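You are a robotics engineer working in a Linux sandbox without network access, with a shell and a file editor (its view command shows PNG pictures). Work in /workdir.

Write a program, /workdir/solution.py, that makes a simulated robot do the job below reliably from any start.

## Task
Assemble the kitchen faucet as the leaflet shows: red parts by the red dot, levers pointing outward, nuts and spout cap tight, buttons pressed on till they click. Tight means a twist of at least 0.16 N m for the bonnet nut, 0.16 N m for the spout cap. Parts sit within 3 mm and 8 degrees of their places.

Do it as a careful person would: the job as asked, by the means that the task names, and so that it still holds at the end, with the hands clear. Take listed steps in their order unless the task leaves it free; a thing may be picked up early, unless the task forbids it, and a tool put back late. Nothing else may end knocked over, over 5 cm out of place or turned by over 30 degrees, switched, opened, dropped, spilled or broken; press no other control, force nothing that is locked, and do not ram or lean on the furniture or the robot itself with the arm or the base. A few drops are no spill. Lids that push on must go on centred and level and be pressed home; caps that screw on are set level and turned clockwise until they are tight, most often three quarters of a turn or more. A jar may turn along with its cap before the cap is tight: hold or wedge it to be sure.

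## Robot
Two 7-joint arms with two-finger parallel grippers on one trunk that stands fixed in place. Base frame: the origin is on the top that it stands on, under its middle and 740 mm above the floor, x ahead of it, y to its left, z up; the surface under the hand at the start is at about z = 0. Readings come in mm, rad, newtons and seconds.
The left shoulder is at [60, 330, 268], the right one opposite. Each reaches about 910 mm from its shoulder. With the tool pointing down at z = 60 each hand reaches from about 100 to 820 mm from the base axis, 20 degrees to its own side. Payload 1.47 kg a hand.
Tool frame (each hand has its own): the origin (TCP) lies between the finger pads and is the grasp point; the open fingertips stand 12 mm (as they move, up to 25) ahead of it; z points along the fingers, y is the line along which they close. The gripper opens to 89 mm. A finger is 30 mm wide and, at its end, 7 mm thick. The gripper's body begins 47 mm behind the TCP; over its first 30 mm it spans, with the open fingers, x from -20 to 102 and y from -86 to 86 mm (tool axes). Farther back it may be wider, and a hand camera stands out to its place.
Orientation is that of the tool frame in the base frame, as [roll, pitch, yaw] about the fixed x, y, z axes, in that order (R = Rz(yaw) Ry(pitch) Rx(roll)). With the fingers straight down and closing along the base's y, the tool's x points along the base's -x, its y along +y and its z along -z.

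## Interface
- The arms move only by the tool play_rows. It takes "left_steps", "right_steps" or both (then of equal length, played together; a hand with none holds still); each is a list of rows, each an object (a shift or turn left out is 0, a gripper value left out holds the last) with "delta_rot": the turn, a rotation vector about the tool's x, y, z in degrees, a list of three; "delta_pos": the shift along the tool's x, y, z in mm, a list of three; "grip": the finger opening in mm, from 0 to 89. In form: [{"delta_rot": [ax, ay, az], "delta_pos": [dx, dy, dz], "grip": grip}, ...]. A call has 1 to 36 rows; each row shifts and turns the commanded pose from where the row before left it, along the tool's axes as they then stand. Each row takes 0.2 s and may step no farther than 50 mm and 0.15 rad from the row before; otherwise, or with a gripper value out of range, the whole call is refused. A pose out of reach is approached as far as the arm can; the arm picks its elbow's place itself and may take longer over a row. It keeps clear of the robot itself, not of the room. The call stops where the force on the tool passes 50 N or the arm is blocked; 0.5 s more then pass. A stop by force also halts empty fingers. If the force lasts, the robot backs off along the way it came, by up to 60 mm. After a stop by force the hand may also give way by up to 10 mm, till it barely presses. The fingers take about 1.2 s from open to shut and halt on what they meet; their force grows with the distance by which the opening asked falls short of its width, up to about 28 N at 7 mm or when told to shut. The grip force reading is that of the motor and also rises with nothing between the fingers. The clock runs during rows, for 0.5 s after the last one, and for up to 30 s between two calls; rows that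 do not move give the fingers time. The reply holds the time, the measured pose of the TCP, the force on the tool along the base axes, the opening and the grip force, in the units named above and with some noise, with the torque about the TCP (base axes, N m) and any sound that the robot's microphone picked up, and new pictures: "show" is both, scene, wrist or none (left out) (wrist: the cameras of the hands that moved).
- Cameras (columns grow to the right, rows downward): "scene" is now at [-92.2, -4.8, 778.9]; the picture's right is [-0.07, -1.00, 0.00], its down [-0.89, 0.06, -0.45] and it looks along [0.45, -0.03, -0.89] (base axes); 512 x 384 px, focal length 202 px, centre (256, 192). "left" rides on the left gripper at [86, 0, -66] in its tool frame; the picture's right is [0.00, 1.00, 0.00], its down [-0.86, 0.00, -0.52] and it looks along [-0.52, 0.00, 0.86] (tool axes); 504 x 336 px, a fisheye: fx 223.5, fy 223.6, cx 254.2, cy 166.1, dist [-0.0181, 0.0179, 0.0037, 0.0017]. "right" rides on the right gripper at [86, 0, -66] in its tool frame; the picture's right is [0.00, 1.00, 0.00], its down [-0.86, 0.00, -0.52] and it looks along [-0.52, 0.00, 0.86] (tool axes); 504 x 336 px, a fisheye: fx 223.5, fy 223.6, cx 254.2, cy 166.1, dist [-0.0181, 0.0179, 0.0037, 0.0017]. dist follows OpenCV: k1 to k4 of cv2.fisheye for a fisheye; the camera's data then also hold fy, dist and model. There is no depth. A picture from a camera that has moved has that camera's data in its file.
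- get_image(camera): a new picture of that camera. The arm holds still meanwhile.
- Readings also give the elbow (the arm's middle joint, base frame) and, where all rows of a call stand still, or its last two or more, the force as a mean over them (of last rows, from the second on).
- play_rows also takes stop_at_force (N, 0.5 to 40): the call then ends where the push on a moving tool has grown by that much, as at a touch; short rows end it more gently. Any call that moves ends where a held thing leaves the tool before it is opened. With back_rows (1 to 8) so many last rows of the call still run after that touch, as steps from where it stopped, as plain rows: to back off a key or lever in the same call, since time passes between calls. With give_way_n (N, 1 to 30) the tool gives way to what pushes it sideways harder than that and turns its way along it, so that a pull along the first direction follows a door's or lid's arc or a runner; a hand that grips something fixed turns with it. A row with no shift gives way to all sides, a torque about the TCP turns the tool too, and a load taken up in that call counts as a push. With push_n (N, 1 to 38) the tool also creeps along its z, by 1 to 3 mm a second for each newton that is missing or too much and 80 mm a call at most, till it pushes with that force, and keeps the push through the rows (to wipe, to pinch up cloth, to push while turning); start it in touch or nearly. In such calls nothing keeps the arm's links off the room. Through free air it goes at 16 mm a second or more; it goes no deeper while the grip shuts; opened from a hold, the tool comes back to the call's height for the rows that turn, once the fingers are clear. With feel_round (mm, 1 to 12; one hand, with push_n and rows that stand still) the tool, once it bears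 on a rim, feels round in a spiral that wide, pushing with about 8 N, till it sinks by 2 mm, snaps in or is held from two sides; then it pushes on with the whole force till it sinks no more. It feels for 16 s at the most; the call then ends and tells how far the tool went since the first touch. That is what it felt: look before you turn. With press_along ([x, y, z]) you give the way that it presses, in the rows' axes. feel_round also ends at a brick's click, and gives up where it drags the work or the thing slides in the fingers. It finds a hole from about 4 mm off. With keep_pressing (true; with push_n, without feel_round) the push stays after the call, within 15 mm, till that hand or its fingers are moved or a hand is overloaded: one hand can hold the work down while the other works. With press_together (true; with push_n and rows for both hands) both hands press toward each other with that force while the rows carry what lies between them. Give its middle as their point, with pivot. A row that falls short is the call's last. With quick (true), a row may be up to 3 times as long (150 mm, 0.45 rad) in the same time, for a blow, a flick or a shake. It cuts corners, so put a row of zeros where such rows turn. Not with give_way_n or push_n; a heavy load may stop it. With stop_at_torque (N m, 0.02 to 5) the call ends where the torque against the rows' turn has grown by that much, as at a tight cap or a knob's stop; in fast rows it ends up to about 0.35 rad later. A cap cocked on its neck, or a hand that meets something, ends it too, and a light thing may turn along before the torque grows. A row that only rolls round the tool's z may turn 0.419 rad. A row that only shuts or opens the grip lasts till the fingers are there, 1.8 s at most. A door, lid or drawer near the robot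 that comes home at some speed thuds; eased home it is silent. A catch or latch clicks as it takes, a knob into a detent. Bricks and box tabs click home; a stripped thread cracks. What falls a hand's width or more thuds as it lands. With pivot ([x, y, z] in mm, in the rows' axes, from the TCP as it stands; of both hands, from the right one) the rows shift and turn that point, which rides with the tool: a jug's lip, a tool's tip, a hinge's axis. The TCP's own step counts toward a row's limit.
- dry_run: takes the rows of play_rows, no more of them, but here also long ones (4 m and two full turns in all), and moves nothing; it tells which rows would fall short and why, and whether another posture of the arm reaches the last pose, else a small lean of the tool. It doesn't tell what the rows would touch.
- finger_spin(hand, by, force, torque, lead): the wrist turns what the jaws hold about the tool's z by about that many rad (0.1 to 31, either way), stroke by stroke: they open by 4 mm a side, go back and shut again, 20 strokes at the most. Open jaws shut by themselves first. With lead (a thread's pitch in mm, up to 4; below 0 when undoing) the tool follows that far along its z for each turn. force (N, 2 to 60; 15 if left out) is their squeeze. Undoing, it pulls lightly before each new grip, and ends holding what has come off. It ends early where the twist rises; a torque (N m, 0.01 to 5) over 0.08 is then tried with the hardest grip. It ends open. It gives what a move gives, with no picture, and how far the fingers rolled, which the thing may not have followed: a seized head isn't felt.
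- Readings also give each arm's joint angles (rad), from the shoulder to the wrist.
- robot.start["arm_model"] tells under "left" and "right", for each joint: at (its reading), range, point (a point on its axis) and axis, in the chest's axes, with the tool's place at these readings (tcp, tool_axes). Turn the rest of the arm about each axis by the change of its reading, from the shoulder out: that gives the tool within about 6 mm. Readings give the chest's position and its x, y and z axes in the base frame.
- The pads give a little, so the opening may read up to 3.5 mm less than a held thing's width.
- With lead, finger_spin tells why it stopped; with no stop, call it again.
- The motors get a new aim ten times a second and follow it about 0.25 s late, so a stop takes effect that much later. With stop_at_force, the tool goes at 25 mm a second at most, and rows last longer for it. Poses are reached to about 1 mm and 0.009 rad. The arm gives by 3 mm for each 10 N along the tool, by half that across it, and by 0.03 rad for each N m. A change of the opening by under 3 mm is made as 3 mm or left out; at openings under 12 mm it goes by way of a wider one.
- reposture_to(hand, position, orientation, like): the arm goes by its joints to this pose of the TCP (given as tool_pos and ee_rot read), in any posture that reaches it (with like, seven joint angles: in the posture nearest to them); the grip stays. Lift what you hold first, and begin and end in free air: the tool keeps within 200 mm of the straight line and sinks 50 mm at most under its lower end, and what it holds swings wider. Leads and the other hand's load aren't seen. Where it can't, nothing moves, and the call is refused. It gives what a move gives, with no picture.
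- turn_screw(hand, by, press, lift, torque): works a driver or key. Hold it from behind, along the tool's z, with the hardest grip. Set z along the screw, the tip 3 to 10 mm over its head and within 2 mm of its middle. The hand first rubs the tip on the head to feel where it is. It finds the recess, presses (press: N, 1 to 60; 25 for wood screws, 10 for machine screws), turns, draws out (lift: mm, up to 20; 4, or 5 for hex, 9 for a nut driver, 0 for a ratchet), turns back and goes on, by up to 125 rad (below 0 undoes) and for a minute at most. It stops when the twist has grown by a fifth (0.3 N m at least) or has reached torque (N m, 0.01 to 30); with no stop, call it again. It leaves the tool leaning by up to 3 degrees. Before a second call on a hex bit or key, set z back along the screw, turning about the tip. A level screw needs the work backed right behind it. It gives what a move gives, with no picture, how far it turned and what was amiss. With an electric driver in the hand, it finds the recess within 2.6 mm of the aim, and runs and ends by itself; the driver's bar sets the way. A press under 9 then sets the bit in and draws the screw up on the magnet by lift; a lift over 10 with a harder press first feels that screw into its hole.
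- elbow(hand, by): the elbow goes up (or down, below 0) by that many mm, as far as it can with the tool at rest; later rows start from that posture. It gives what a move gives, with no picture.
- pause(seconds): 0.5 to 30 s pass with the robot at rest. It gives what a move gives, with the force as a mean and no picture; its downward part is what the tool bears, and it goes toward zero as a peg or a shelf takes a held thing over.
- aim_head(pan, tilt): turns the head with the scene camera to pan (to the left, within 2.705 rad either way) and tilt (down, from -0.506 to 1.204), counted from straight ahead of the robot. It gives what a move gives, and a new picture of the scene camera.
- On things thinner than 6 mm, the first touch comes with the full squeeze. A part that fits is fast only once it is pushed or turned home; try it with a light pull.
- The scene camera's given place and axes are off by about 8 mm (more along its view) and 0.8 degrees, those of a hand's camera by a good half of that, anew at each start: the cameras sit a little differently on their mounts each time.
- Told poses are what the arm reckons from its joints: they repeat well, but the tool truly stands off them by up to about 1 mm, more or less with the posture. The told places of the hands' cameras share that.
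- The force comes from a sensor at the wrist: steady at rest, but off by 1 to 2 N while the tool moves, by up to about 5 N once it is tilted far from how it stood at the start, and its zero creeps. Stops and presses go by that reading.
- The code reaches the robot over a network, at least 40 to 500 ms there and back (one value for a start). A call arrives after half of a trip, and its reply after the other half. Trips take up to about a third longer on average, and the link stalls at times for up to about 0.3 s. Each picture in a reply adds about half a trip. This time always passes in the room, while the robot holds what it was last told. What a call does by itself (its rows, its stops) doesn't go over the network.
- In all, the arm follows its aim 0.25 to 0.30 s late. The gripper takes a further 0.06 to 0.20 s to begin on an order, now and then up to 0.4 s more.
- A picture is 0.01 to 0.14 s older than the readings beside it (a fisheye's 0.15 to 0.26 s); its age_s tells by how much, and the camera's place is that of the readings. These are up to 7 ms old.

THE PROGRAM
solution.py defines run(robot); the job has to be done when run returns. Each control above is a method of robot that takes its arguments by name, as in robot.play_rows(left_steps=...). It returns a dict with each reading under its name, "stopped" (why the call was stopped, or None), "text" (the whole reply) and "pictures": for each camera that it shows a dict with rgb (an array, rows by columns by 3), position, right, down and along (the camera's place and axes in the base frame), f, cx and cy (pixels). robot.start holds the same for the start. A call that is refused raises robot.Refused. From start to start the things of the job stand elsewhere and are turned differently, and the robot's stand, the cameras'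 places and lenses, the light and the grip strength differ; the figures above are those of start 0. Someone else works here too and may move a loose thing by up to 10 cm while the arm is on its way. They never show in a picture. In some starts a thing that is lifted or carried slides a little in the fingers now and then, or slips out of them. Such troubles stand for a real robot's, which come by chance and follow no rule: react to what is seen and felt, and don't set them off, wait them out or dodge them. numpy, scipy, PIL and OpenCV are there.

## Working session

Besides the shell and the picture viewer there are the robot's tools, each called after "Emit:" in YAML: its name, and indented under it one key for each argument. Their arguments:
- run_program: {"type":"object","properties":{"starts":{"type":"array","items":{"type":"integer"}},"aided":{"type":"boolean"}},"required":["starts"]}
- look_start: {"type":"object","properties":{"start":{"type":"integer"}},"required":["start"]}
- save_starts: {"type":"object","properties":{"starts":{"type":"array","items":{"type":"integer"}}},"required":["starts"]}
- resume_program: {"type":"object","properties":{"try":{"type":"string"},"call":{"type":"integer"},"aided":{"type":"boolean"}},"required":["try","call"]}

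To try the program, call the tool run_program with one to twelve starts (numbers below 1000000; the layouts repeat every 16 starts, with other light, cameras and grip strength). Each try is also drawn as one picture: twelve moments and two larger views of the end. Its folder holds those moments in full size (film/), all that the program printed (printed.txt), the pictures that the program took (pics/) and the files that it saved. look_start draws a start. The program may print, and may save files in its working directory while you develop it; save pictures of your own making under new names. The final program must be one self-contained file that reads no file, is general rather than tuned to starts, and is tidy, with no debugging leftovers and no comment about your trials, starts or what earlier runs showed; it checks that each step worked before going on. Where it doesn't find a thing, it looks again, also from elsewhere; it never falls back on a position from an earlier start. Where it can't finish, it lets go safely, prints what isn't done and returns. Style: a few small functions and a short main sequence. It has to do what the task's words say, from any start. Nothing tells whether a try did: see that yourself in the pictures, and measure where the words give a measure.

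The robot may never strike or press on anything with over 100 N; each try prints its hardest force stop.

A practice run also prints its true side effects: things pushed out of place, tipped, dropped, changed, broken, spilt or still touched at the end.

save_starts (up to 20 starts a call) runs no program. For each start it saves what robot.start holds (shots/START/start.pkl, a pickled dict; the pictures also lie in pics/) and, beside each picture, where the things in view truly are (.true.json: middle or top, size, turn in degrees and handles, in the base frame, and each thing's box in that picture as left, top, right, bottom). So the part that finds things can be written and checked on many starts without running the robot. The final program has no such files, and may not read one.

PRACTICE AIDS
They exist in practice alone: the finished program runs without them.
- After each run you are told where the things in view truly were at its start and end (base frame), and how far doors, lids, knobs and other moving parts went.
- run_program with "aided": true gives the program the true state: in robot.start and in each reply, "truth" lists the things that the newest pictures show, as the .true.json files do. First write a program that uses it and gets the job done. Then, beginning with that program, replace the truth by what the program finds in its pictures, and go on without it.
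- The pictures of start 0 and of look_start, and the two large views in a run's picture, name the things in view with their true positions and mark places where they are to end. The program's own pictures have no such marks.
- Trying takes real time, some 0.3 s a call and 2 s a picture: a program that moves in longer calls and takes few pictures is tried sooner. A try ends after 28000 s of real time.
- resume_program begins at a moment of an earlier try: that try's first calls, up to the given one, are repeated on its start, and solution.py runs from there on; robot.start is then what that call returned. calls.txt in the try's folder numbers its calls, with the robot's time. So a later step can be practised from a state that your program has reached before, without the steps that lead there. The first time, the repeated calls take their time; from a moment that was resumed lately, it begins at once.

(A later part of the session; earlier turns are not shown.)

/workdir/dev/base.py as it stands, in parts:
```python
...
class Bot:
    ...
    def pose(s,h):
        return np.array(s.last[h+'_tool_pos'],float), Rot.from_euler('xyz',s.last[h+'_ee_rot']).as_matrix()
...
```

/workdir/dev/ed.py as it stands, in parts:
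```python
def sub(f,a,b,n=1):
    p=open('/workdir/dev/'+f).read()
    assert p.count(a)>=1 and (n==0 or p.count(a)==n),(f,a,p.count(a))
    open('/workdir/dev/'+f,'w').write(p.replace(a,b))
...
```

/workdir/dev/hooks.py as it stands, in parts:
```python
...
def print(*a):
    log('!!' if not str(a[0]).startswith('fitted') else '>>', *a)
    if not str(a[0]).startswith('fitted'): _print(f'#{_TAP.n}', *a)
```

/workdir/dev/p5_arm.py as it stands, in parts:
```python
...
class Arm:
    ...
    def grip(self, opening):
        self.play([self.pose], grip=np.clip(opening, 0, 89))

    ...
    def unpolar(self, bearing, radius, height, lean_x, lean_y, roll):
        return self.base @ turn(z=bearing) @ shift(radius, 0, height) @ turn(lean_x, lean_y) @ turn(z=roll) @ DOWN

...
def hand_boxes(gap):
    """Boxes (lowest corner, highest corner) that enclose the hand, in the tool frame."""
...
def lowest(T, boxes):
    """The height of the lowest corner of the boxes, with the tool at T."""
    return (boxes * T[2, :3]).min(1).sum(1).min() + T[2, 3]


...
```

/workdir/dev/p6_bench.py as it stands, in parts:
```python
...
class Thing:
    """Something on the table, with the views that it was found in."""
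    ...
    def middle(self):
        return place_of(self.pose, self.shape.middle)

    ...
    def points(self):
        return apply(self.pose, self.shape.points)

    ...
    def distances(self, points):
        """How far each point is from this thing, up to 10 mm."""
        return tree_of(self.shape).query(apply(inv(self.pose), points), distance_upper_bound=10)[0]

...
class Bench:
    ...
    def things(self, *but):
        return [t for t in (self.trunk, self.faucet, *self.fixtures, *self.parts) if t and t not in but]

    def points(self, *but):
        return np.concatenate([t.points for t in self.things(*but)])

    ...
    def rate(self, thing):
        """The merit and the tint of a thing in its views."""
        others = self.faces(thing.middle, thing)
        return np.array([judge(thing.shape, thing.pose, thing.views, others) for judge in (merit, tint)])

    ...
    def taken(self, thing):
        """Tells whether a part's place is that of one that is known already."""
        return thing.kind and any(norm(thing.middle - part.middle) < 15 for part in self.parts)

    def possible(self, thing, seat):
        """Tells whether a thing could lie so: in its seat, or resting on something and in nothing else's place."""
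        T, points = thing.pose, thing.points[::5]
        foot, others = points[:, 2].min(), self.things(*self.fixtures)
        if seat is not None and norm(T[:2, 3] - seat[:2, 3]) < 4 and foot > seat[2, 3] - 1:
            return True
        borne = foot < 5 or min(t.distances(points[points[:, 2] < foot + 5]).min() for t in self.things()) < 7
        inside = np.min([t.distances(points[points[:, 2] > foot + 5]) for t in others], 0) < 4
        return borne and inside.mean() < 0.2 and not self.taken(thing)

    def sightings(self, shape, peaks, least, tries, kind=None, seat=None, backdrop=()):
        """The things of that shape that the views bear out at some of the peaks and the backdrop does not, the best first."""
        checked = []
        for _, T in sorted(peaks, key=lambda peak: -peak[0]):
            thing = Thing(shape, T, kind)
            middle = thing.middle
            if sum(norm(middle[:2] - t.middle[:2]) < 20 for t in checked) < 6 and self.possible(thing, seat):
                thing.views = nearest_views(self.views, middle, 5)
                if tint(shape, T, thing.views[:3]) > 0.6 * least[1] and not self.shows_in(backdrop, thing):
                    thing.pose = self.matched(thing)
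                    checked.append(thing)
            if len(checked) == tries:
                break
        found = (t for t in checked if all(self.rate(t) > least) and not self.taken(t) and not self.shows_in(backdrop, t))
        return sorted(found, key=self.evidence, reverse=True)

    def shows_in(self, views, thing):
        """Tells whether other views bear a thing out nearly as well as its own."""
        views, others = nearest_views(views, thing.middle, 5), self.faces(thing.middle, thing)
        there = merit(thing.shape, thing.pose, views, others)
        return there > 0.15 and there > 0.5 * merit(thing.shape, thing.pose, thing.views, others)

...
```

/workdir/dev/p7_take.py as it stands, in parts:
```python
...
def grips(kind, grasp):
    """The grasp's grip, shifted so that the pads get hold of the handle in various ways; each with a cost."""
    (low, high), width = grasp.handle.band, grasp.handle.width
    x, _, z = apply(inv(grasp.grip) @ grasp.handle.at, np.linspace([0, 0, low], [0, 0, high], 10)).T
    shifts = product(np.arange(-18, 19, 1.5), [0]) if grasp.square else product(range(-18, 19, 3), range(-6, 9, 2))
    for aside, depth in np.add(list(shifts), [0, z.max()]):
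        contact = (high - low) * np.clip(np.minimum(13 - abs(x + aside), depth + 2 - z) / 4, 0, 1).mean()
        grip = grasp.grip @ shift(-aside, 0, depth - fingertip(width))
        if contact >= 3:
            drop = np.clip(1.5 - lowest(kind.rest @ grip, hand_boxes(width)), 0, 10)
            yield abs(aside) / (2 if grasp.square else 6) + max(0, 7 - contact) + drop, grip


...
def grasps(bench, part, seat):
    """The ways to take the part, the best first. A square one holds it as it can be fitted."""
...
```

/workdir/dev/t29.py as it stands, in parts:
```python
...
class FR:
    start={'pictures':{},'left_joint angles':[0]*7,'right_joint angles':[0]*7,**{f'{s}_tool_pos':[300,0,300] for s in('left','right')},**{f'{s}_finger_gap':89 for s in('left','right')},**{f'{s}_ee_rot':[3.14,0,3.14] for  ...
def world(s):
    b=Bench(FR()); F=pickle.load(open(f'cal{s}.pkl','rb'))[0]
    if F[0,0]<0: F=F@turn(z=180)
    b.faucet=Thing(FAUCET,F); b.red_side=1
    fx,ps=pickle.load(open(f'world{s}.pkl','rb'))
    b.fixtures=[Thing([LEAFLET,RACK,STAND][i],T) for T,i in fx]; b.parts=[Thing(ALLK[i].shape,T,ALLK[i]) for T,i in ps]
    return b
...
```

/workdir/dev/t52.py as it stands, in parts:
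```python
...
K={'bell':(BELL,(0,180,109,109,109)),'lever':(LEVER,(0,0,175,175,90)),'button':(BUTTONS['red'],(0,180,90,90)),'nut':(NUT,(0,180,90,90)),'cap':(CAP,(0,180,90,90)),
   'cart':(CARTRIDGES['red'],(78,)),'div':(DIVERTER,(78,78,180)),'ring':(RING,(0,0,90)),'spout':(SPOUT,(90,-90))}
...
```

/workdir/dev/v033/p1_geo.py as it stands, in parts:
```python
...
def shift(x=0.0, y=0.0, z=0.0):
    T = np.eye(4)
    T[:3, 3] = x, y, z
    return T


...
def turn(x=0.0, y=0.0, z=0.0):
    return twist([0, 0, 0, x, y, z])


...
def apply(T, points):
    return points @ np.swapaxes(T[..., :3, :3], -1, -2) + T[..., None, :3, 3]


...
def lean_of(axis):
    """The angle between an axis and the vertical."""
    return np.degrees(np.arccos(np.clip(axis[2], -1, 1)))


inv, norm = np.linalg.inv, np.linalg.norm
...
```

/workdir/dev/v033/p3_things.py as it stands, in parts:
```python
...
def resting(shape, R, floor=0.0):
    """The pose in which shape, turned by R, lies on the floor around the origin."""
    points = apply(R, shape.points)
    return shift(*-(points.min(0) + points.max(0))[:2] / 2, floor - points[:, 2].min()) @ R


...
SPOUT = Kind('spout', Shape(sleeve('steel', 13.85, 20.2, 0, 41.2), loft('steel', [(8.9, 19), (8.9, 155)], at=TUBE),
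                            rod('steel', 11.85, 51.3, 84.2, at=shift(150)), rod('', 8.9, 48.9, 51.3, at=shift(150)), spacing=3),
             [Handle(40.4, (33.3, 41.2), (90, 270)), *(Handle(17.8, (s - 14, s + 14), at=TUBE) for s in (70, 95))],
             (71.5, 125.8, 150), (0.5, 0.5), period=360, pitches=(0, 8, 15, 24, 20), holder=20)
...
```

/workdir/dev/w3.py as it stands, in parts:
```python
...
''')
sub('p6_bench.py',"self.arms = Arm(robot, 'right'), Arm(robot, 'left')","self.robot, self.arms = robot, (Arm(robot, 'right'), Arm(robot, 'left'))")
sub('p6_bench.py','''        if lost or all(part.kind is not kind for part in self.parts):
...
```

```bash
cd /workdir/dev; python3 - <<'E'
from ed import *
sub('t29.py',"start={'pictures':{},","start={'pictures':{h: dict(right=[1,0,0], down=[0,1,0], along=[0,0,1], position=[0,0,0]) for h in ('left', 'right')},")
sub('p6_bench.py','''        foot, others = points[:, 2].min(), self.things(*self.fixtures)
''','''        foot, others = points[:, 2].min(), self.things(*self.fixtures)
        under = np.array([[*thing.middle[:2], foot], [*T[:2, 3], foot]])
''')
sub('p6_bench.py','''t.distances(points[points[:, 2] < foot + 5]).min() for t in self.things()) < 7''','''t.distances(under).min() for t in self.things()) < 8''')
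sub('p6_bench.py','''all(self.rate(t) > least) and not self.taken(t) and not self.shows_in(backdrop, t))''','''all(self.rate(t) > least) and self.possible(t, seat) and not self.shows_in(backdrop, t))''')
E
grep -n "taken" p?_*.py
cat > t71.py <<'E'
"""typical grasps for each kind and attitude"""
from t52 import *
b=world(0); b.parts=[]; b.fixtures=[]
for a in b.arms: a.pose=a.unpolar(0,370,380,0,0,180); a.gap=60
for name,(kind,rolls) in K.items():
    for roll in sorted(set(rolls)|{0}):
        for xy,yaw in ((330,330),0),((330,330),70),((190,250),30):
            p=Thing(kind.shape,shift(*xy)@resting(kind.shape,turn(z=yaw)@turn(x=roll)@(turn(y=20) if kind is SPOUT and roll==0 else np.eye(4))),kind); b.parts=[p]
            seat=b.faucet.pose@b.seat(kind,1); g=next(grasps(b,p,seat),None)
            if not g: print(name,roll,xy,yaw,'NONE'); continue
            tool=p.pose@g.grip
            print(f'{name} {roll} {xy} {yaw}: sq={g.square} h={kind.handles.index(g.handle)} lean {lean_of(-g.grip[:3,2]):.0f} tilt {lean_of(-tool[:3,2]):.0f} off={inv(g.grip)[:3,3].round(1)} low={lowest(tool,hand_boxes(g.handle.width)):.1f}')
E
python3 t71.py > o1.txt; python3 - <<'E'
from ed import *
sub('p7_take.py','''max(0, 7 - contact) + drop, grip''','''max(0, 7 - contact) + (high - low - contact) / 3 + drop, grip''')
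E
python3 t71.py > o2.txt; diff o1.txt o2.txt | grep '^[<>]' | sort -k2,6 -s | cut -c1-130
```

```text
p6_bench.py:173:    def taken(self, thing):
p6_bench.py:186:        return borne and inside.mean() < 0.2 and not self.taken(thing)
< bell 0 (190, 250) 30: sq=False h=0 lean 30 tilt 30 off=[12. -0. 42.] low=14.7
> bell 0 (190, 250) 30: sq=False h=0 lean 30 tilt 30 off=[12. -0. 34.] low=7.8
< bell 109 (190, 250) 30: sq=False h=0 lean 50 tilt 59 off=[27.4  0.  38.7] low=4.3
> bell 109 (190, 250) 30: sq=False h=0 lean 50 tilt 59 off=[27.4  0.  36.7] low=3.2
< bell 109 (330, 330) 0: sq=False h=0 lean 50 tilt 59 off=[27.4  0.  38.7] low=4.3
> bell 109 (330, 330) 0: sq=False h=0 lean 50 tilt 59 off=[27.4  0.  36.7] low=3.2
< bell 180 (190, 250) 30: sq=False h=0 lean 120 tilt 60 off=[20.8 -0.  10.5] low=2.2
> bell 180 (190, 250) 30: sq=False h=0 lean 120 tilt 60 off=[17.8  0.   4.5] low=1.8
< bell 180 (330, 330) 0: sq=False h=0 lean 120 tilt 60 off=[20.8 -0.  10.5] low=2.2
> bell 180 (330, 330) 0: sq=False h=0 lean 120 tilt 60 off=[17.8  0.   4.5] low=1.8
< bell 180 (330, 330) 70: sq=False h=0 lean 120 tilt 60 off=[20.8 -0.  10.5] low=2.2
> bell 180 (330, 330) 70: sq=False h=0 lean 120 tilt 60 off=[17.8 -0.   4.5] low=1.8
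< button 180 (330, 330) 0: sq=False h=0 lean 170 tilt 10 off=[ 1.8  0.  16.2] low=1.1
> button 180 (330, 330) 0: sq=False h=0 lean 180 tilt 0 off=[ 0.  0. 14.] low=1.2
< button 180 (330, 330) 70: sq=False h=0 lean 170 tilt 10 off=[ 1.8 -0.  16.2] low=1.1
> button 180 (330, 330) 70: sq=False h=0 lean 180 tilt 0 off=[ 0. -0. 14.] low=1.2
< button 90 (330, 330) 70: sq=False h=0 lean 50 tilt 40 off=[-5.1  0.  30.6] low=1.3
> button 90 (330, 330) 70: sq=False h=0 lean 50 tilt 40 off=[ 0.9  0.  26.6] low=2.1
< cap 0 (190, 250) 30: sq=False h=0 lean 30 tilt 30 off=[ 9.3 -0.  37.1] low=8.1
> cap 0 (190, 250) 30: sq=False h=0 lean 30 tilt 30 off=[ 9.3 -0.  31.1] low=2.9
< cap 180 (190, 250) 30: sq=False h=0 lean 120 tilt 60 off=[13.   0.  15.7] low=3.0
> cap 180 (190, 250) 30: sq=False h=0 lean 120 tilt 60 off=[10.  -0.   9.7] low=2.6
< cap 180 (330, 330) 0: sq=False h=0 lean 120 tilt 60 off=[13.   0.  15.7] low=3.0
> cap 180 (330, 330) 0: sq=False h=0 lean 120 tilt 60 off=[10.  -0.   9.7] low=2.6
< cap 180 (330, 330) 70: sq=False h=0 lean 120 tilt 60 off=[13.  -0.  15.7] low=3.0
> cap 180 (330, 330) 70: sq=False h=0 lean 120 tilt 60 off=[10.  -0.   9.7] low=2.6
< cap 90 (190, 250) 30: sq=False h=0 lean 30 tilt 60 off=[ 9.3  0.  37.1] low=4.9
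> cap 90 (190, 250) 30: sq=False h=0 lean 30 tilt 60 off=[ 9.3  0.  31.1] low=1.9
< cap 90 (330, 330) 0: sq=False h=0 lean 30 tilt 60 off=[ 9.3  0.  37.1] low=4.9
> cap 90 (330, 330) 0: sq=False h=0 lean 30 tilt 60 off=[ 9.3  0.  31.1] low=1.9
< cap 90 (330, 330) 70: sq=False h=0 lean 50 tilt 40 off=[-14.2   0.   35.3] low=9.3
> cap 90 (330, 330) 70: sq=False h=0 lean 50 tilt 40 off=[-14.2   0.   29.3] low=4.7
< cart 0 (190, 250) 30: sq=False h=0 lean 30 tilt 30 off=[22.1 -0.  61.5] low=34.9
> cart 0 (190, 250) 30: sq=False h=0 lean 30 tilt 30 off=[22.1 -0.  59.5] low=33.2
< cart 78 (190, 250) 30: sq=False h=0 lean 20 tilt 58 off=[15.1  0.  66.3] low=4.5
> cart 78 (190, 250) 30: sq=False h=0 lean 20 tilt 58 off=[15.1  0.  62.3] low=2.3
< cart 78 (330, 330) 0: sq=False h=0 lean 20 tilt 58 off=[15.1  0.  66.3] low=4.5
> cart 78 (330, 330) 0: sq=False h=0 lean 20 tilt 58 off=[15.1  0.  62.3] low=2.3
< cart 78 (330, 330) 70: sq=False h=0 lean 40 tilt 38 off=[-28.4  -0.   57.8] low=7.3
> cart 78 (330, 330) 70: sq=False h=0 lean 40 tilt 38 off=[-28.4  -0.   55.8] low=5.7
< lever 175 (190, 250) 30: sq=False h=0 lean 120 tilt 60 off=[-4.5 -0.  19.5] low=2.3
> lever 175 (190, 250) 30: sq=False h=4 lean 120 tilt 55 off=[ -1.3 -25.8  11.6] low=1.2
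< lever 90 (330, 330) 70: sq=False h=3 lean 60 tilt 30 off=[-10.7  25.9  19.1] low=1.8
> lever 90 (330, 330) 70: sq=False h=3 lean 60 tilt 30 off=[-7.7 25.9 17.1] low=1.6
< nut 180 (330, 330) 70: sq=False h=1 lean 120 tilt 60 off=[-2.5  0.  20.9] low=2.1
> nut 180 (330, 330) 70: sq=False h=1 lean 120 tilt 60 off=[-2.5  0.  18.9] low=1.1
< spout -90 (190, 250) 30: sq=False h=2 lean 52 tilt 56 off=[45.4 -6.7 92.6] low=5.5
> spout -90 (190, 250) 30: sq=False h=2 lean 61 tilt 61 off=[ 41.6  -7.4 103.6] low=3.9
< spout -90 (330, 330) 0: sq=False h=1 lean 45 tilt 46 off=[-65.6   5.4  43. ] low=7.0
> spout -90 (330, 330) 0: sq=False h=0 lean 30 tilt 60 off=[18.6 -0.  55. ] low=5.9
< spout -90 (330, 330) 70: sq=False h=2 lean 52 tilt 48 off=[-64.1   6.7  88.6] low=6.2
> spout -90 (330, 330) 70: sq=False h=2 lean 65 tilt 33 off=[-84.4   7.4  71.3] low=4.1
< spout 0 (190, 250) 30: sq=False h=1 lean 32 tilt 30 off=[-71.3   3.8  44.2] low=13.2
> spout 0 (190, 250) 30: sq=False h=2 lean 14 tilt 29 off=[-81.7   2.   72. ] low=6.6
< spout 90 (190, 250) 30: sq=False h=1 lean 50 tilt 45 off=[-73.6  -5.4  30.7] low=8.4
> spout 90 (190, 250) 30: sq=False h=0 lean 30 tilt 60 off=[18.6  0.  55. ] low=5.9
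< spout 90 (330, 330) 0: sq=False h=1 lean 45 tilt 46 off=[-65.6  -5.4  43. ] low=7.0
> spout 90 (330, 330) 0: sq=False h=0 lean 30 tilt 60 off=[18.6  0.  55. ] low=5.9
< spout 90 (330, 330) 70: sq=False h=1 lean 50 tilt 45 off=[-73.6  -5.4  30.7] low=8.4
> spout 90 (330, 330) 70: sq=False h=1 lean 50 tilt 45 off=[-73.6  -5.4  28.7] low=7.0
```

```bash
cd /workdir/dev; python3 - <<'E'
from ed import *
sub('p7_take.py','''max(0, 7 - contact) + (high - low - contact) / 3 + drop, grip''','''max(0, 7 - contact, min(width / 3, high - low) - contact) + drop, grip''')
sub('p6_bench.py','''    def taken(self, thing):
        """Tells whether a part's place is that of one that is known already."""
        return thing.kind and any(norm(thing.middle - part.middle) < 15 for part in self.parts)

''','')
sub('p6_bench.py','''        return borne and inside.mean() < 0.2 and not self.taken(thing)''','''        taken = thing.kind and any(norm(thing.middle - part.middle) < 15 for part in self.parts)
        return borne and inside.mean() < 0.2 and not taken''')
E
python3 t71.py > o2.txt; diff o1.txt o2.txt | grep '^[<>]' | sort -k2,6 -s | cut -c1-130
```

```text
< bell 0 (190, 250) 30: sq=False h=0 lean 30 tilt 30 off=[12. -0. 42.] low=14.7
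> bell 0 (190, 250) 30: sq=False h=0 lean 30 tilt 30 off=[12. -0. 36.] low=9.5
< bell 109 (190, 250) 30: sq=False h=0 lean 50 tilt 59 off=[27.4  0.  38.7] low=4.3
> bell 109 (190, 250) 30: sq=False h=0 lean 70 tilt 39 off=[-22.6  -0.   26.1] low=11.4
< bell 109 (330, 330) 0: sq=False h=0 lean 50 tilt 59 off=[27.4  0.  38.7] low=4.3
> bell 109 (330, 330) 0: sq=False h=0 lean 70 tilt 39 off=[-22.6  -0.   26.1] low=11.4
< bell 109 (330, 330) 70: sq=False h=0 lean 60 tilt 49 off=[-14.8   0.   32.5] low=1.3
> bell 109 (330, 330) 70: sq=False h=0 lean 70 tilt 39 off=[-22.6  -0.   26.1] low=11.4
< bell 180 (190, 250) 30: sq=False h=0 lean 120 tilt 60 off=[20.8 -0.  10.5] low=2.2
> bell 180 (190, 250) 30: sq=False h=0 lean 120 tilt 60 off=[17.8  0.   6.5] low=2.8
< bell 180 (330, 330) 0: sq=False h=0 lean 120 tilt 60 off=[20.8 -0.  10.5] low=2.2
> bell 180 (330, 330) 0: sq=False h=0 lean 120 tilt 60 off=[17.8  0.   6.5] low=2.8
< bell 180 (330, 330) 70: sq=False h=0 lean 120 tilt 60 off=[20.8 -0.  10.5] low=2.2
> bell 180 (330, 330) 70: sq=False h=0 lean 120 tilt 60 off=[17.8 -0.   6.5] low=2.8
< cap 180 (190, 250) 30: sq=False h=0 lean 120 tilt 60 off=[13.   0.  15.7] low=3.0
> cap 180 (190, 250) 30: sq=False h=0 lean 120 tilt 60 off=[10.  -0.  11.7] low=3.6
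< cap 180 (330, 330) 0: sq=False h=0 lean 120 tilt 60 off=[13.   0.  15.7] low=3.0
> cap 180 (330, 330) 0: sq=False h=0 lean 120 tilt 60 off=[10.  -0.  11.7] low=3.6
< cap 180 (330, 330) 70: sq=False h=0 lean 120 tilt 60 off=[13.  -0.  15.7] low=3.0
> cap 180 (330, 330) 70: sq=False h=0 lean 120 tilt 60 off=[10.  -0.  11.7] low=3.6
< cap 90 (330, 330) 70: sq=False h=0 lean 50 tilt 40 off=[-14.2   0.   35.3] low=9.3
> cap 90 (330, 330) 70: sq=False h=0 lean 50 tilt 40 off=[-14.2   0.   33.3] low=7.8
< lever 175 (190, 250) 30: sq=False h=0 lean 120 tilt 60 off=[-4.5 -0.  19.5] low=2.3
> lever 175 (190, 250) 30: sq=False h=2 lean 120 tilt 60 off=[10.7  0.  46.2] low=3.0
< lever 175 (330, 330) 70: sq=False h=0 lean 130 tilt 48 off=[-2.4 -0.  19.3] low=1.2
> lever 175 (330, 330) 70: sq=False h=0 lean 140 tilt 39 off=[ 3.4  0.  17.4] low=1.1
< nut 0 (190, 250) 30: sq=False h=0 lean 30 tilt 30 off=[ 7.4 -0.  30.9] low=1.3
> nut 0 (190, 250) 30: sq=False h=0 lean 30 tilt 30 off=[10.4 -0.  28.9] low=1.1
< nut 180 (190, 250) 30: sq=False h=0 lean 140 tilt 40 off=[ 3.3 -0.  17.1] low=1.5
> nut 180 (190, 250) 30: sq=False h=1 lean 120 tilt 60 off=[-2.5 -0.  18.9] low=1.1
< nut 180 (330, 330) 0: sq=False h=0 lean 140 tilt 40 off=[ 3.3  0.  17.1] low=1.5
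> nut 180 (330, 330) 0: sq=False h=1 lean 120 tilt 60 off=[-2.5 -0.  18.9] low=1.1
< nut 180 (330, 330) 70: sq=False h=1 lean 120 tilt 60 off=[-2.5  0.  20.9] low=2.1
> nut 180 (330, 330) 70: sq=False h=1 lean 120 tilt 60 off=[-2.5  0.  18.9] low=1.1
< nut 90 (190, 250) 30: sq=False h=0 lean 30 tilt 60 off=[ 7.4  0.  30.9] low=2.9
> nut 90 (190, 250) 30: sq=False h=0 lean 30 tilt 60 off=[ 7.4  0.  28.9] low=1.9
< nut 90 (330, 330) 0: sq=False h=0 lean 30 tilt 60 off=[ 7.4  0.  30.9] low=2.9
> nut 90 (330, 330) 0: sq=False h=0 lean 30 tilt 60 off=[ 7.4  0.  28.9] low=1.9
< nut 90 (330, 330) 70: sq=False h=0 lean 50 tilt 40 off=[-15.7   0.   28.3] low=2.4
> nut 90 (330, 330) 70: sq=False h=0 lean 50 tilt 40 off=[-12.7   0.   26.3] low=2.8
```

```bash
cd /workdir/dev; python3 - <<'E'
from ed import *
sub('p7_take.py','''max(0, 7 - contact, min(width / 3, high - low) - contact) + drop, grip''','''max(0, enough - contact) + drop, grip''')
sub('p7_take.py','''    x, _, z = apply(inv(grasp.grip)''','''    enough = 7 if kind.period else max(7, width / 3)  # a wide, round part twists out of a shallow grip
    x, _, z = apply(inv(grasp.grip)''')
E
python3 t71.py > o2.txt; diff o1.txt o2.txt | grep '^[<>]' | sort -k2,6 -s | cut -c1-130 | awk '{print $2}' | uniq -c
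export OMP_NUM_THREADS=1 OPENBLAS_NUM_THREADS=1
(python3 t57.py b 0 2 > b0.txt 2>&1 &) ; (python3 t57.py b 1 2 > b1.txt 2>&1 &); sleep 400; cat b0.txt b1.txt | cut -c1-200 | tail -30
```

```text
     14 bell
      8 cap
0 024_start11 143 blue cartridge [([542.0, 244.0, 30.0], 0)] OK ([542.6, 244.1, 30.0], 0, 44) 29s
1 024_start11 175 blue cartridge [([543.0, 244.0, 30.0], 0)] OK ([542.8, 244.3, 30.1], 0, 45) 28s
2 024_start11 207 blue cartridge [([543.0, 245.0, 30.0], 0)] OK ([542.6, 245.0, 29.8], 0, 46) 27s
3 024_start11 439 bell [([199.0, 87.0, 20.0], 0)] OK ([198.8, 87.3, 20.0], 0, 60) 41s
4 024_start11 519 ring [([200.0, 88.0, 5.0], 0)] OK ([199.5, 88.0, 4.8], 1, 112) 48s
5 024_start11 573 lever [([300.0, -471.0, 8.0], 0)] OK ([299.9, -471.2, 7.7], 0, 92) 50s
6 024_start11 599 blue button [([270.0, 33.0, 6.0], 0)] OK ([270.1, 32.8, 6.4], 0, 38) 10s
7 024_start11 624 spout [([441.0, -432.0, 22.0], 93), ([345.0, -286.0, 16.0], 0)] OK ([442.1, -431.6, 20.6], 94, 66) 33s
8 024_start11 675 spout [([433.0, -419.0, 22.0], 84), ([345.0, -286.0, 16.0], 0)] OK ([439.4, -422.5, 26.3], 90, 34) 32s
9 024_start11 739 spout [([430.0, -427.0, 22.0], 93), ([345.0, -286.0, 16.0], 0)] OK ([431.5, -426.9, 17.1], 96, 59) 33s
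10 024_start11 790 spout [([435.0, -428.0, 22.0], 93), ([345.0, -286.0, 16.0], 0)] OK ([436.0, -426.1, 10.7], 93, 46) 31s
145 029_start2000 364 lever [([237.0, -545.0, 8.0], 0)] OK ([237.9, -545.5, 7.7], 0, 88) 52s
146 029_start2000 491 lever [([372.0, -378.0, 7.0], 175)] OK ([372.0, -377.5, 6.7], 175, 81) 66s
147 029_start2000 518 lever [([279.0, -521.0, 8.0], 0)] OK ([279.5, -520.5, 7.7], 0, 84) 47s
148 029_start2000 569 red button [([303.0, -471.0, 6.0], 0)] OK ([303.4, -471.0, 6.2], 0, 39) 9s
149 029_start2000 621 blue button [([305.0, -470.0, 6.0], 0)] OK ([305.0, -470.1, 6.3], 0, 39) 8s
150 029_start2001 274 bell [([200.0, 89.0, 20.0], 0)] OK ([199.8, 89.4, 20.0], 0, 63) 43s
151 029_start2001 489 red button [([302.0, -470.0, 6.0], 0)] OK ([302.5, -470.3, 6.2], 0, 39) 9s
152 029_start2007 198 nut [([236.0, 27.0, 8.0], 0)] OK ([235.3, 26.3, 7.6], 0, 77) 22s
153 029_start2007 315 diverter [([280.0, -46.0, 8.0], 78)] OK ([280.0, -46.2, 8.3], 77, 23) 26s
154 029_start2007 345 diverter [([234.0, 25.0, 14.0], 0)] OK ([233.7, 23.8, 13.6], 1, 28) 19s
155 029_start2007 400 ring [([236.0, 27.0, 5.0], 0)] OK ([235.8, 25.8, 5.1], 1, 113) 35s
156 029_start2007 448 cap [([237.0, -25.0, 16.0], 0)] OK ([236.7, -25.5, 16.0], 0, 59) 41s
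```

```bash
cd /workdir/dev; grep -v -E "survey>|>park|study_faucet>|unwind|obstacle|look_around" ../runs/033_start4010/log.txt | awk '/^#39[0-9] /{f=1} /^#45[0-9] /{exit} f' | cut -c1-220; echo; grep -E "= inspect|^>>" ../runs/033_start4015/log.txt | tail -4 | cut -c1-220
```

```text
#390 t=815 R fit>lift>look 1 {'show': 'wrist'} p=[ 327.3 -414.1  105.1] yaw=-24 F=[-0.5  0.5 -1.9] Tz=0.03 g=40.0 
  = check_hold [0.2s] held [-0.7  0.1 57.6] lean 0.1 moved [-0.1  0.  -0.1  0.1 -0.   0. ] merit 0.81 spout at [ 348.8 -356.1   66.9] yaw 68 lean 20 truth [350.0, -356.0, 67.0] yaw 155.0 tilt 20 err [-1.2 -0.1 -0.1]
#392 t=823 R insert>bring>travel 30  p=[401.2 -51.4 208.5] yaw=90 F=[-0.1  0.3 -2.2] Tz=-0.01 g=40.0 
#393 t=824 R insert>aim>look 1 {'show': 'wrist'} p=[401.2 -51.2 209. ] yaw=90 F=[-0.4  0.2 -2.2] Tz=-0.01 g=40.0 
  = check_hold [0.2s] held [-0.9  0.2 57.6] lean 0.2 moved [-0.1  0.2 -0.   0.1 -0.   0. ] merit 0.67 spout at [330.5 -51.1 194.1] yaw 180 lean 0 truth [330.0, -51.0, 194.0] yaw -91.0 tilt 0 err [ 0.5 -0.1  0.1]
#394 t=825 R insert>aim>move 1  p=[399.3 -49.9 207.2] yaw=90 F=[ 0.1  0.3 -2.4] Tz=-0.01 g=40.0 
#395 t=826 R insert>aim>look 1 {'show': 'wrist'} p=[399.6 -50.  207.4] yaw=90 F=[ 0.   0.3 -2.4] Tz=-0.01 g=40.0 
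  = check_hold [0.2s] held [-1.   0.2 57.7] lean 0.3 moved [-0.   0.1 -0.   0.1 -0.   0. ] merit 0.70 spout at [328.6 -50.3 192. ] yaw -180 lean 0 truth [328.0, -50.0, 192.0] yaw -90.0 tilt 0 err [ 0.6 -0.3 -0. ]
  = aim [0.6s] goal [399.4 -49.8 129.3] part [399.6 -50.6  71.6]
#396 t=828 R insert>lower>move 5 {'stop_at_force': 6} p=[399.7 -50.7 186.8] yaw=90 F=[-0.2  0.5 -2.5] Tz=0.0 g=40.0 
#397 t=834 R insert>lower>move 25 {'stop_at_force': 6} p=[399.7 -50.6 129.9] yaw=90 F=[-0.3  0.6 -2.3] Tz=-0.01 g=40.0 stopped in row 25 (right hand): the force on the tool changed by as much as was asked; the commanded 
  = lower [0.0s] True above goal [-0.  -0.2  0.8]
#398 t=836 R inspect>release>grip 1  p=[399.4 -51.  130. ] yaw=90 F=[-0.1  0.4 -0.3] Tz=-0.01 g=54.4 
#399 t=837 R fit>inspect>move 4  p=[398.8 -50.4 179.5] yaw=90 F=[-0.6  0.6 -0.2] Tz=-0.01 g=54.4 
#400 t=839 R fit>inspect>grip 1  p=[398.9 -50.3 179.7] yaw=90 F=[-0.5  0.3 -0.5] Tz=-0.01 g=70.4 
#401 t=840 R fit>inspect>look 1 {'show': 'wrist'} p=[398.9 -50.3 179.7] yaw=90 F=[-0.5  0.7 -0.4] Tz=-0.01 g=70.4 
  = inspect [0.3s] off seat [-0.9  0.2  0.1 -0.   3.2  0.5] merit 0.59 spout at [327.6 -51.4 109.7] yaw -180 lean 3 truth [328.0, -51.0, 111.0] yaw -89.0 tilt 4 err [-0.4 -0.4 -1.3]
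  = fit [3.0s] 
>> fitted: spout
#403 t=845 R persist>swivel_spout>travel 18  p=[244.7 -61.1 190.3] yaw=2 F=[-0.1  0.5 -0.5] Tz=-0.01 g=79.6 
#404 t=848 R persist>swivel_spout>move 8 {'stop_at_force': 8} p=[243.9 -62.1 151.1] yaw=2 F=[-0.6  0.4 -0.5] Tz=-0.01 g=79.6 
#405 t=849 R persist>swivel_spout>grip 1  p=[243.9 -62.2 151.2] yaw=2 F=[-0.4  0.6  0. ] Tz=-0.01 g=25.7 
#406 t=851 R persist>swivel_spout>grip 1  p=[243.9 -62.2 151.1] yaw=2 F=[-0.3  0.6  0. ] Tz=-0.01 g=60.4 
#407 t=852 R persist>swivel_spout>move 1  p=[243.8 -62.4 190.8] yaw=2 F=[-0.4  0.7  0. ] Tz=0.0 g=60.4 
#408 t=853 R persist>_spout>look 1 {'show': 'wrist'} p=[244.  -62.3 190.7] yaw=2 F=[-0.3  0.8 -0.4] Tz=0.0 g=60.4 
    swivelled [('swivel spout', [328.0, -53.0, 111.0], -88.0, 3), ('spout cap', [296.0, -185.0, 16.0], 158.0, 0)]
  = swivel_spout [0.1s] None
======== FIT cap after call 408
#414 t=863 R take>approach>travel 14  p=[ 295.1 -185.5   94.7] yaw=-15 F=[-0.3  0.4 -0.4] Tz=0.0 g=57.6 
  = approach [0.4s] right square True handle 0 open 58 polar [ 31.6 276.8  32.2   0.    0.  133.4] part in tool [ 0.   0.  32.2] lean 0
#415 t=864 R take>sight>look 1 {'show': 'wrist'} p=[ 295.2 -185.5   94.9] yaw=-15 F=[-0.3  0.4 -0.3] Tz=0.0 g=57.6 
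  = sight [0.1s] cap at [ 295.5 -185.    16. ] yaw 0 lean 0 truth [296.0, -185.0, 16.0] yaw 158.0 tilt 0 err [-0.5 -0.  -0. ] merit 0.65
#416 t=865 R fit>take>move 1  p=[ 295.6 -185.3   81.5] yaw=-15 F=[-0.4  0.3 -0.8] Tz=0.0 g=57.1 
#417 t=868 R fit>take>move 10 {'stop_at_force': 8} p=[ 295.4 -185.    32.2] yaw=-15 F=[-0.2  0.4 -0.4] Tz=0.0 g=57.1 
#418 t=870 R close_on>squeeze>grip 1  p=[ 295.3 -185.    33.2] yaw=-15 F=[-0.3  0.6 -0.3] Tz=0.0 g=26.4 
!! the fingers have no proper hold on the cap
#419 t=871 R let_go>release>grip 1  p=[ 295.3 -185.1   33.2] yaw=-15 F=[-0.2  0.6 -0.3] Tz=0.0 g=40.5 
#420 t=873 R persist>let_go>move 5  p=[ 295.1 -185.5   94.3] yaw=-15 F=[-0.4  0.6 -0.5] Tz=-0.01 g=40.5 
======== FIT cap after call 420
  = search [37.2s] cap [ 135.5 -345. ] [455.5 -25. ] views 4
      56 [0.75, 1.0] cap at [ 234.  -150.4   16. ] yaw 0 lean 0 truth [234.0, -150.0, 16.0] yaw 161.0 tilt 0 err [ 0.  -0.4 -0. ]
      56 [0.75, 1.0] cap at [ 234.  -150.4   16. ] yaw 0 lean 0 truth [234.0, -150.0, 16.0] yaw 161.0 tilt 0 err [ 0.  -0.4 -0. ]
      41 [0.52, 1.0] cap at [ 235.8 -151.2   16. ] yaw -6 lean 176 truth [234.0, -150.0, 16.0] yaw 161.0 tilt 0 err [ 1.8 -1.2 -0. ]
      41 [0.51, 1.0] cap at [ 235.9 -150.7   16. ] yaw -10 lean 176 truth [234.0, -150.0, 16.0] yaw 161.0 tilt 0 err [ 1.9 -0.7 -0. ]
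#435 t=934 R take>approach>travel 22  p=[ 233.9 -151.    93.9] yaw=30 F=[-0.2  0.5 -0.6] Tz=0.0 g=57.6 
  = approach [0.3s] right square True handle 0 open 58 polar [ 45.9 250.1  32.2   0.    0.  164.1] part in tool [ 0.   0.  32.2] lean 0
#436 t=935 R take>sight>look 1 {'show': 'wrist'} p=[ 233.9 -151.1   93.8] yaw=30 F=[-0.2  0.4 -0.7] Tz=0.0 g=57.6 
  = sight [0.1s] cap at [ 233.8 -150.4   16. ] yaw 0 lean 0 truth [234.0, -150.0, 16.0] yaw 161.0 tilt 0 err [-0.2 -0.4 -0. ] merit 0.71
#437 t=936 R fit>take>move 1  p=[ 233.  -151.3   82. ] yaw=30 F=[-0.2  0.7 -0.5] Tz=-0.01 g=57.6 
#438 t=939 R fit>take>move 11 {'stop_at_force': 8} p=[ 234.4 -150.6   31. ] yaw=30 F=[-0.2  0.3 -0.5] Tz=0.0 g=57.6 
#439 t=941 R close_on>squeeze>grip 1  p=[ 234.4 -150.7   31. ] yaw=30 F=[-0.1  0.3  0. ] Tz=0.0 g=39.6 
#441 t=943 R persist>fit>lift 4  p=[ 234.5 -150.8   75.8] yaw=30 F=[-0.1  0.5 -1.2] Tz=-0.01 g=39.6 
#442 t=944 R fit>lift>look 1 {'show': 'wrist'} p=[ 234.7 -150.7   75.6] yaw=30 F=[-0.5  0.4 -1.1] Tz=-0.01 g=39.6 
  = check_hold [0.1s] held [-1.   0.1 31.3] lean 0.1 moved [-0.1 -0.2  0.   0.1 -0.1 -0. ] merit 0.62 cap at [ 233.6 -150.7   60.6] yaw -0 lean 1 truth [234.0, -150.0, 61.0] yaw 161.0 tilt 0 err [-0.4 -0.7 -0.4]
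#444 t=950 R insert>bring>travel 23  p=[398.9 -49.5 180.5] yaw=150 F=[-0.1  0.5 -1.2] Tz=-0.01 g=39.6 
#445 t=951 R insert>aim>look 1 {'show': 'wrist'} p=[398.8 -49.6 180.5] yaw=150 F=[ 0.   0.5 -1. ] Tz=0.0 g=39.6 
  = check_hold [0.1s] held [-0.8  0.1 31.4] lean 0.2 moved [ 0.2  0.1 -0.   0.  -0.1 -0. ] merit 0.52 cap at [399.8 -49.5 165.4] yaw 120 lean 0 truth [399.0, -49.0, 166.0] yaw -79.0 tilt 0 err [ 0.8 -0.5 -0.6]
#446 t=952 R insert>aim>move 1  p=[398.7 -50.8 181.4] yaw=150 F=[-0.2  0.6 -1. ] Tz=-0.01 g=39.6 
#447 t=953 R insert>aim>look 1 {'show': 'wrist'} p=[398.8 -50.7 182.1] yaw=150 F=[-0.1  0.6 -1. ] Tz=-0.01 g=39.6 
  = check_hold [0.1s] held [-0.8  0.1 31.4] lean 0.3 moved [ 0. -0. -0.  0. -0. -0.] merit 0.51 cap at [399.6 -50.6 166.7] yaw 120 lean 1 truth [399.0, -50.0, 167.0] yaw -79.0 tilt 0 err [ 0.6 -0.6 -0.3]
  = aim [0.4s] goal [398.9 -50.6 147.5] part [399.8 -51.  116.1]
#448 t=955 R insert>lower>move 5 {'stop_at_force': 6} p=[399.  -51.9 160.4] yaw=150 F=[-0.2  0.5 -0.8] Tz=0.0 g=39.6 
#449 t=957 R insert>lower>move 7 {'stop_at_force': 6} p=[399.6 -50.7 147.9] yaw=150 F=[ 0.1  1.3 -0.1] Tz=0.0 g=39.6 stopped in row 7 (right hand): the force on the tool changed by as much as was asked; the commanded pos
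  = lower [0.0s] True above goal [0.6 0.4 0.4]

  = inspect [0.2s] off seat [-0.5 -0.1  0.2  0.   0.  -0. ] merit 0.66 red button at [399.4 -47.5 124.9] yaw -0 lean 0 truth [400.0, -48.0, 125.0] yaw -147.0 tilt 0 err [-0.6  0.5 -0.1]
>> fitted: red button
  = inspect [0.2s] off seat [ 0.  -0.3 -0.   0.   0.   0. ] merit 0.72 blue button at [ 399.8 -251.8  124.7] yaw -0 lean 0 truth [400.0, -252.0, 125.0] yaw -130.0 tilt 0 err [-0.2  0.2 -0.3]
>> fitted: blue button
```

View /workdir/runs/033_start4015/film.png

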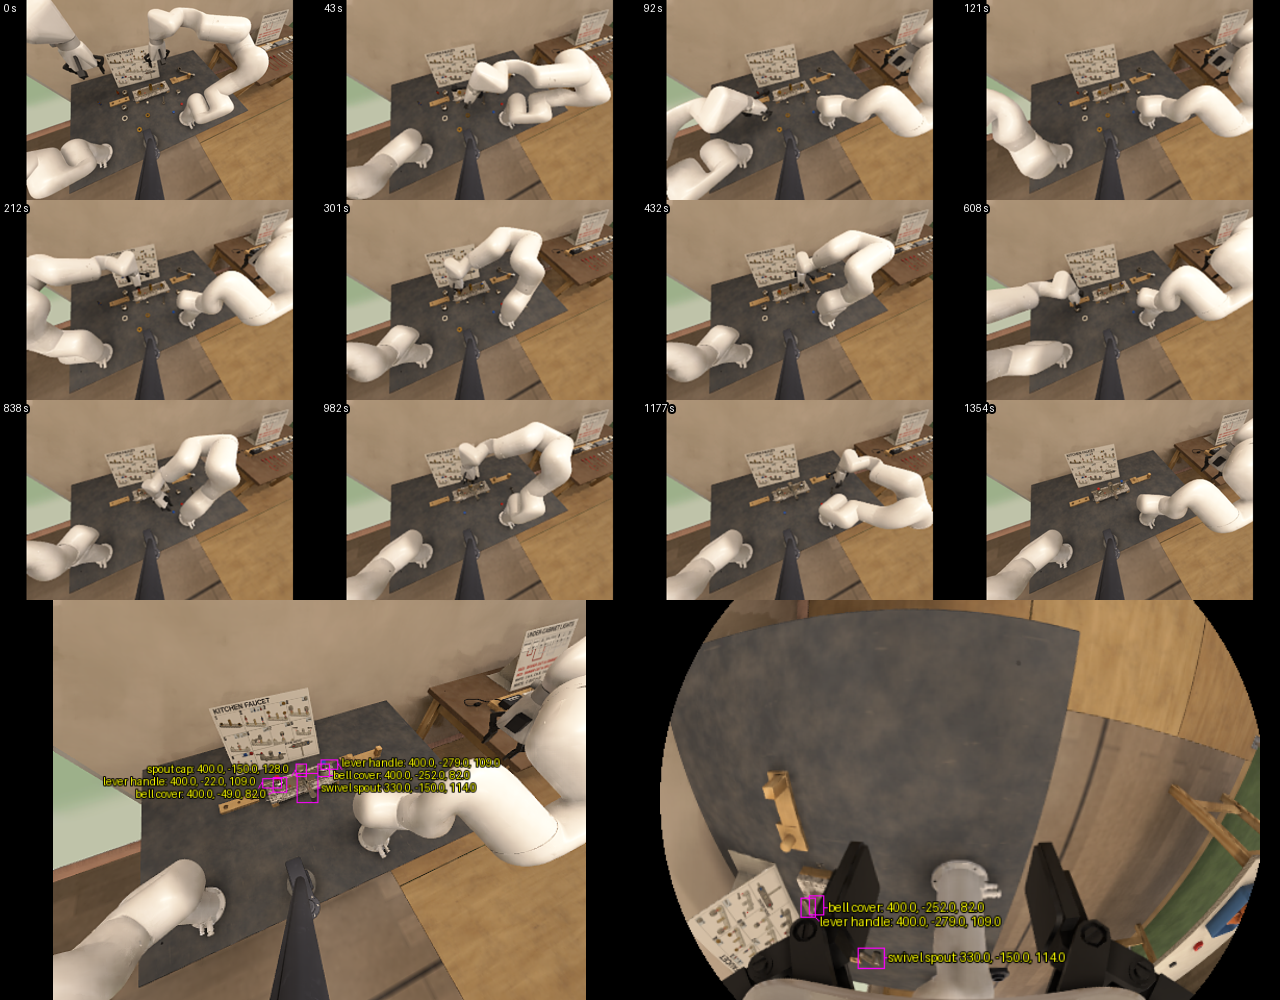

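```bash
cd /workdir/dev; ps aux | grep t57 | grep -v grep; wc -l b0.txt b1.txt; grep -h WRONG b0.txt b1.txt | cut -c1-250; tail -n 3 b0.txt | cut -c1-250
```

```text
  12 b0.txt
  12 b1.txt
  24 total
9 024_start11 739 spout [([430.0, -427.0, 22.0], 93), ([345.0, -286.0, 16.0], 0)] OK ([431.5, -426.9, 17.1], 96, 59) 33s
10 024_start11 790 spout [([435.0, -428.0, 22.0], 93), ([345.0, -286.0, 16.0], 0)] OK ([436.0, -426.1, 10.7], 93, 46) 31s
11 024_start11 841 spout [([438.0, -416.0, 22.0], 93), ([345.0, -286.0, 16.0], 0)] OK ([438.9, -414.4, 19.9], 94, 55) 33s
```

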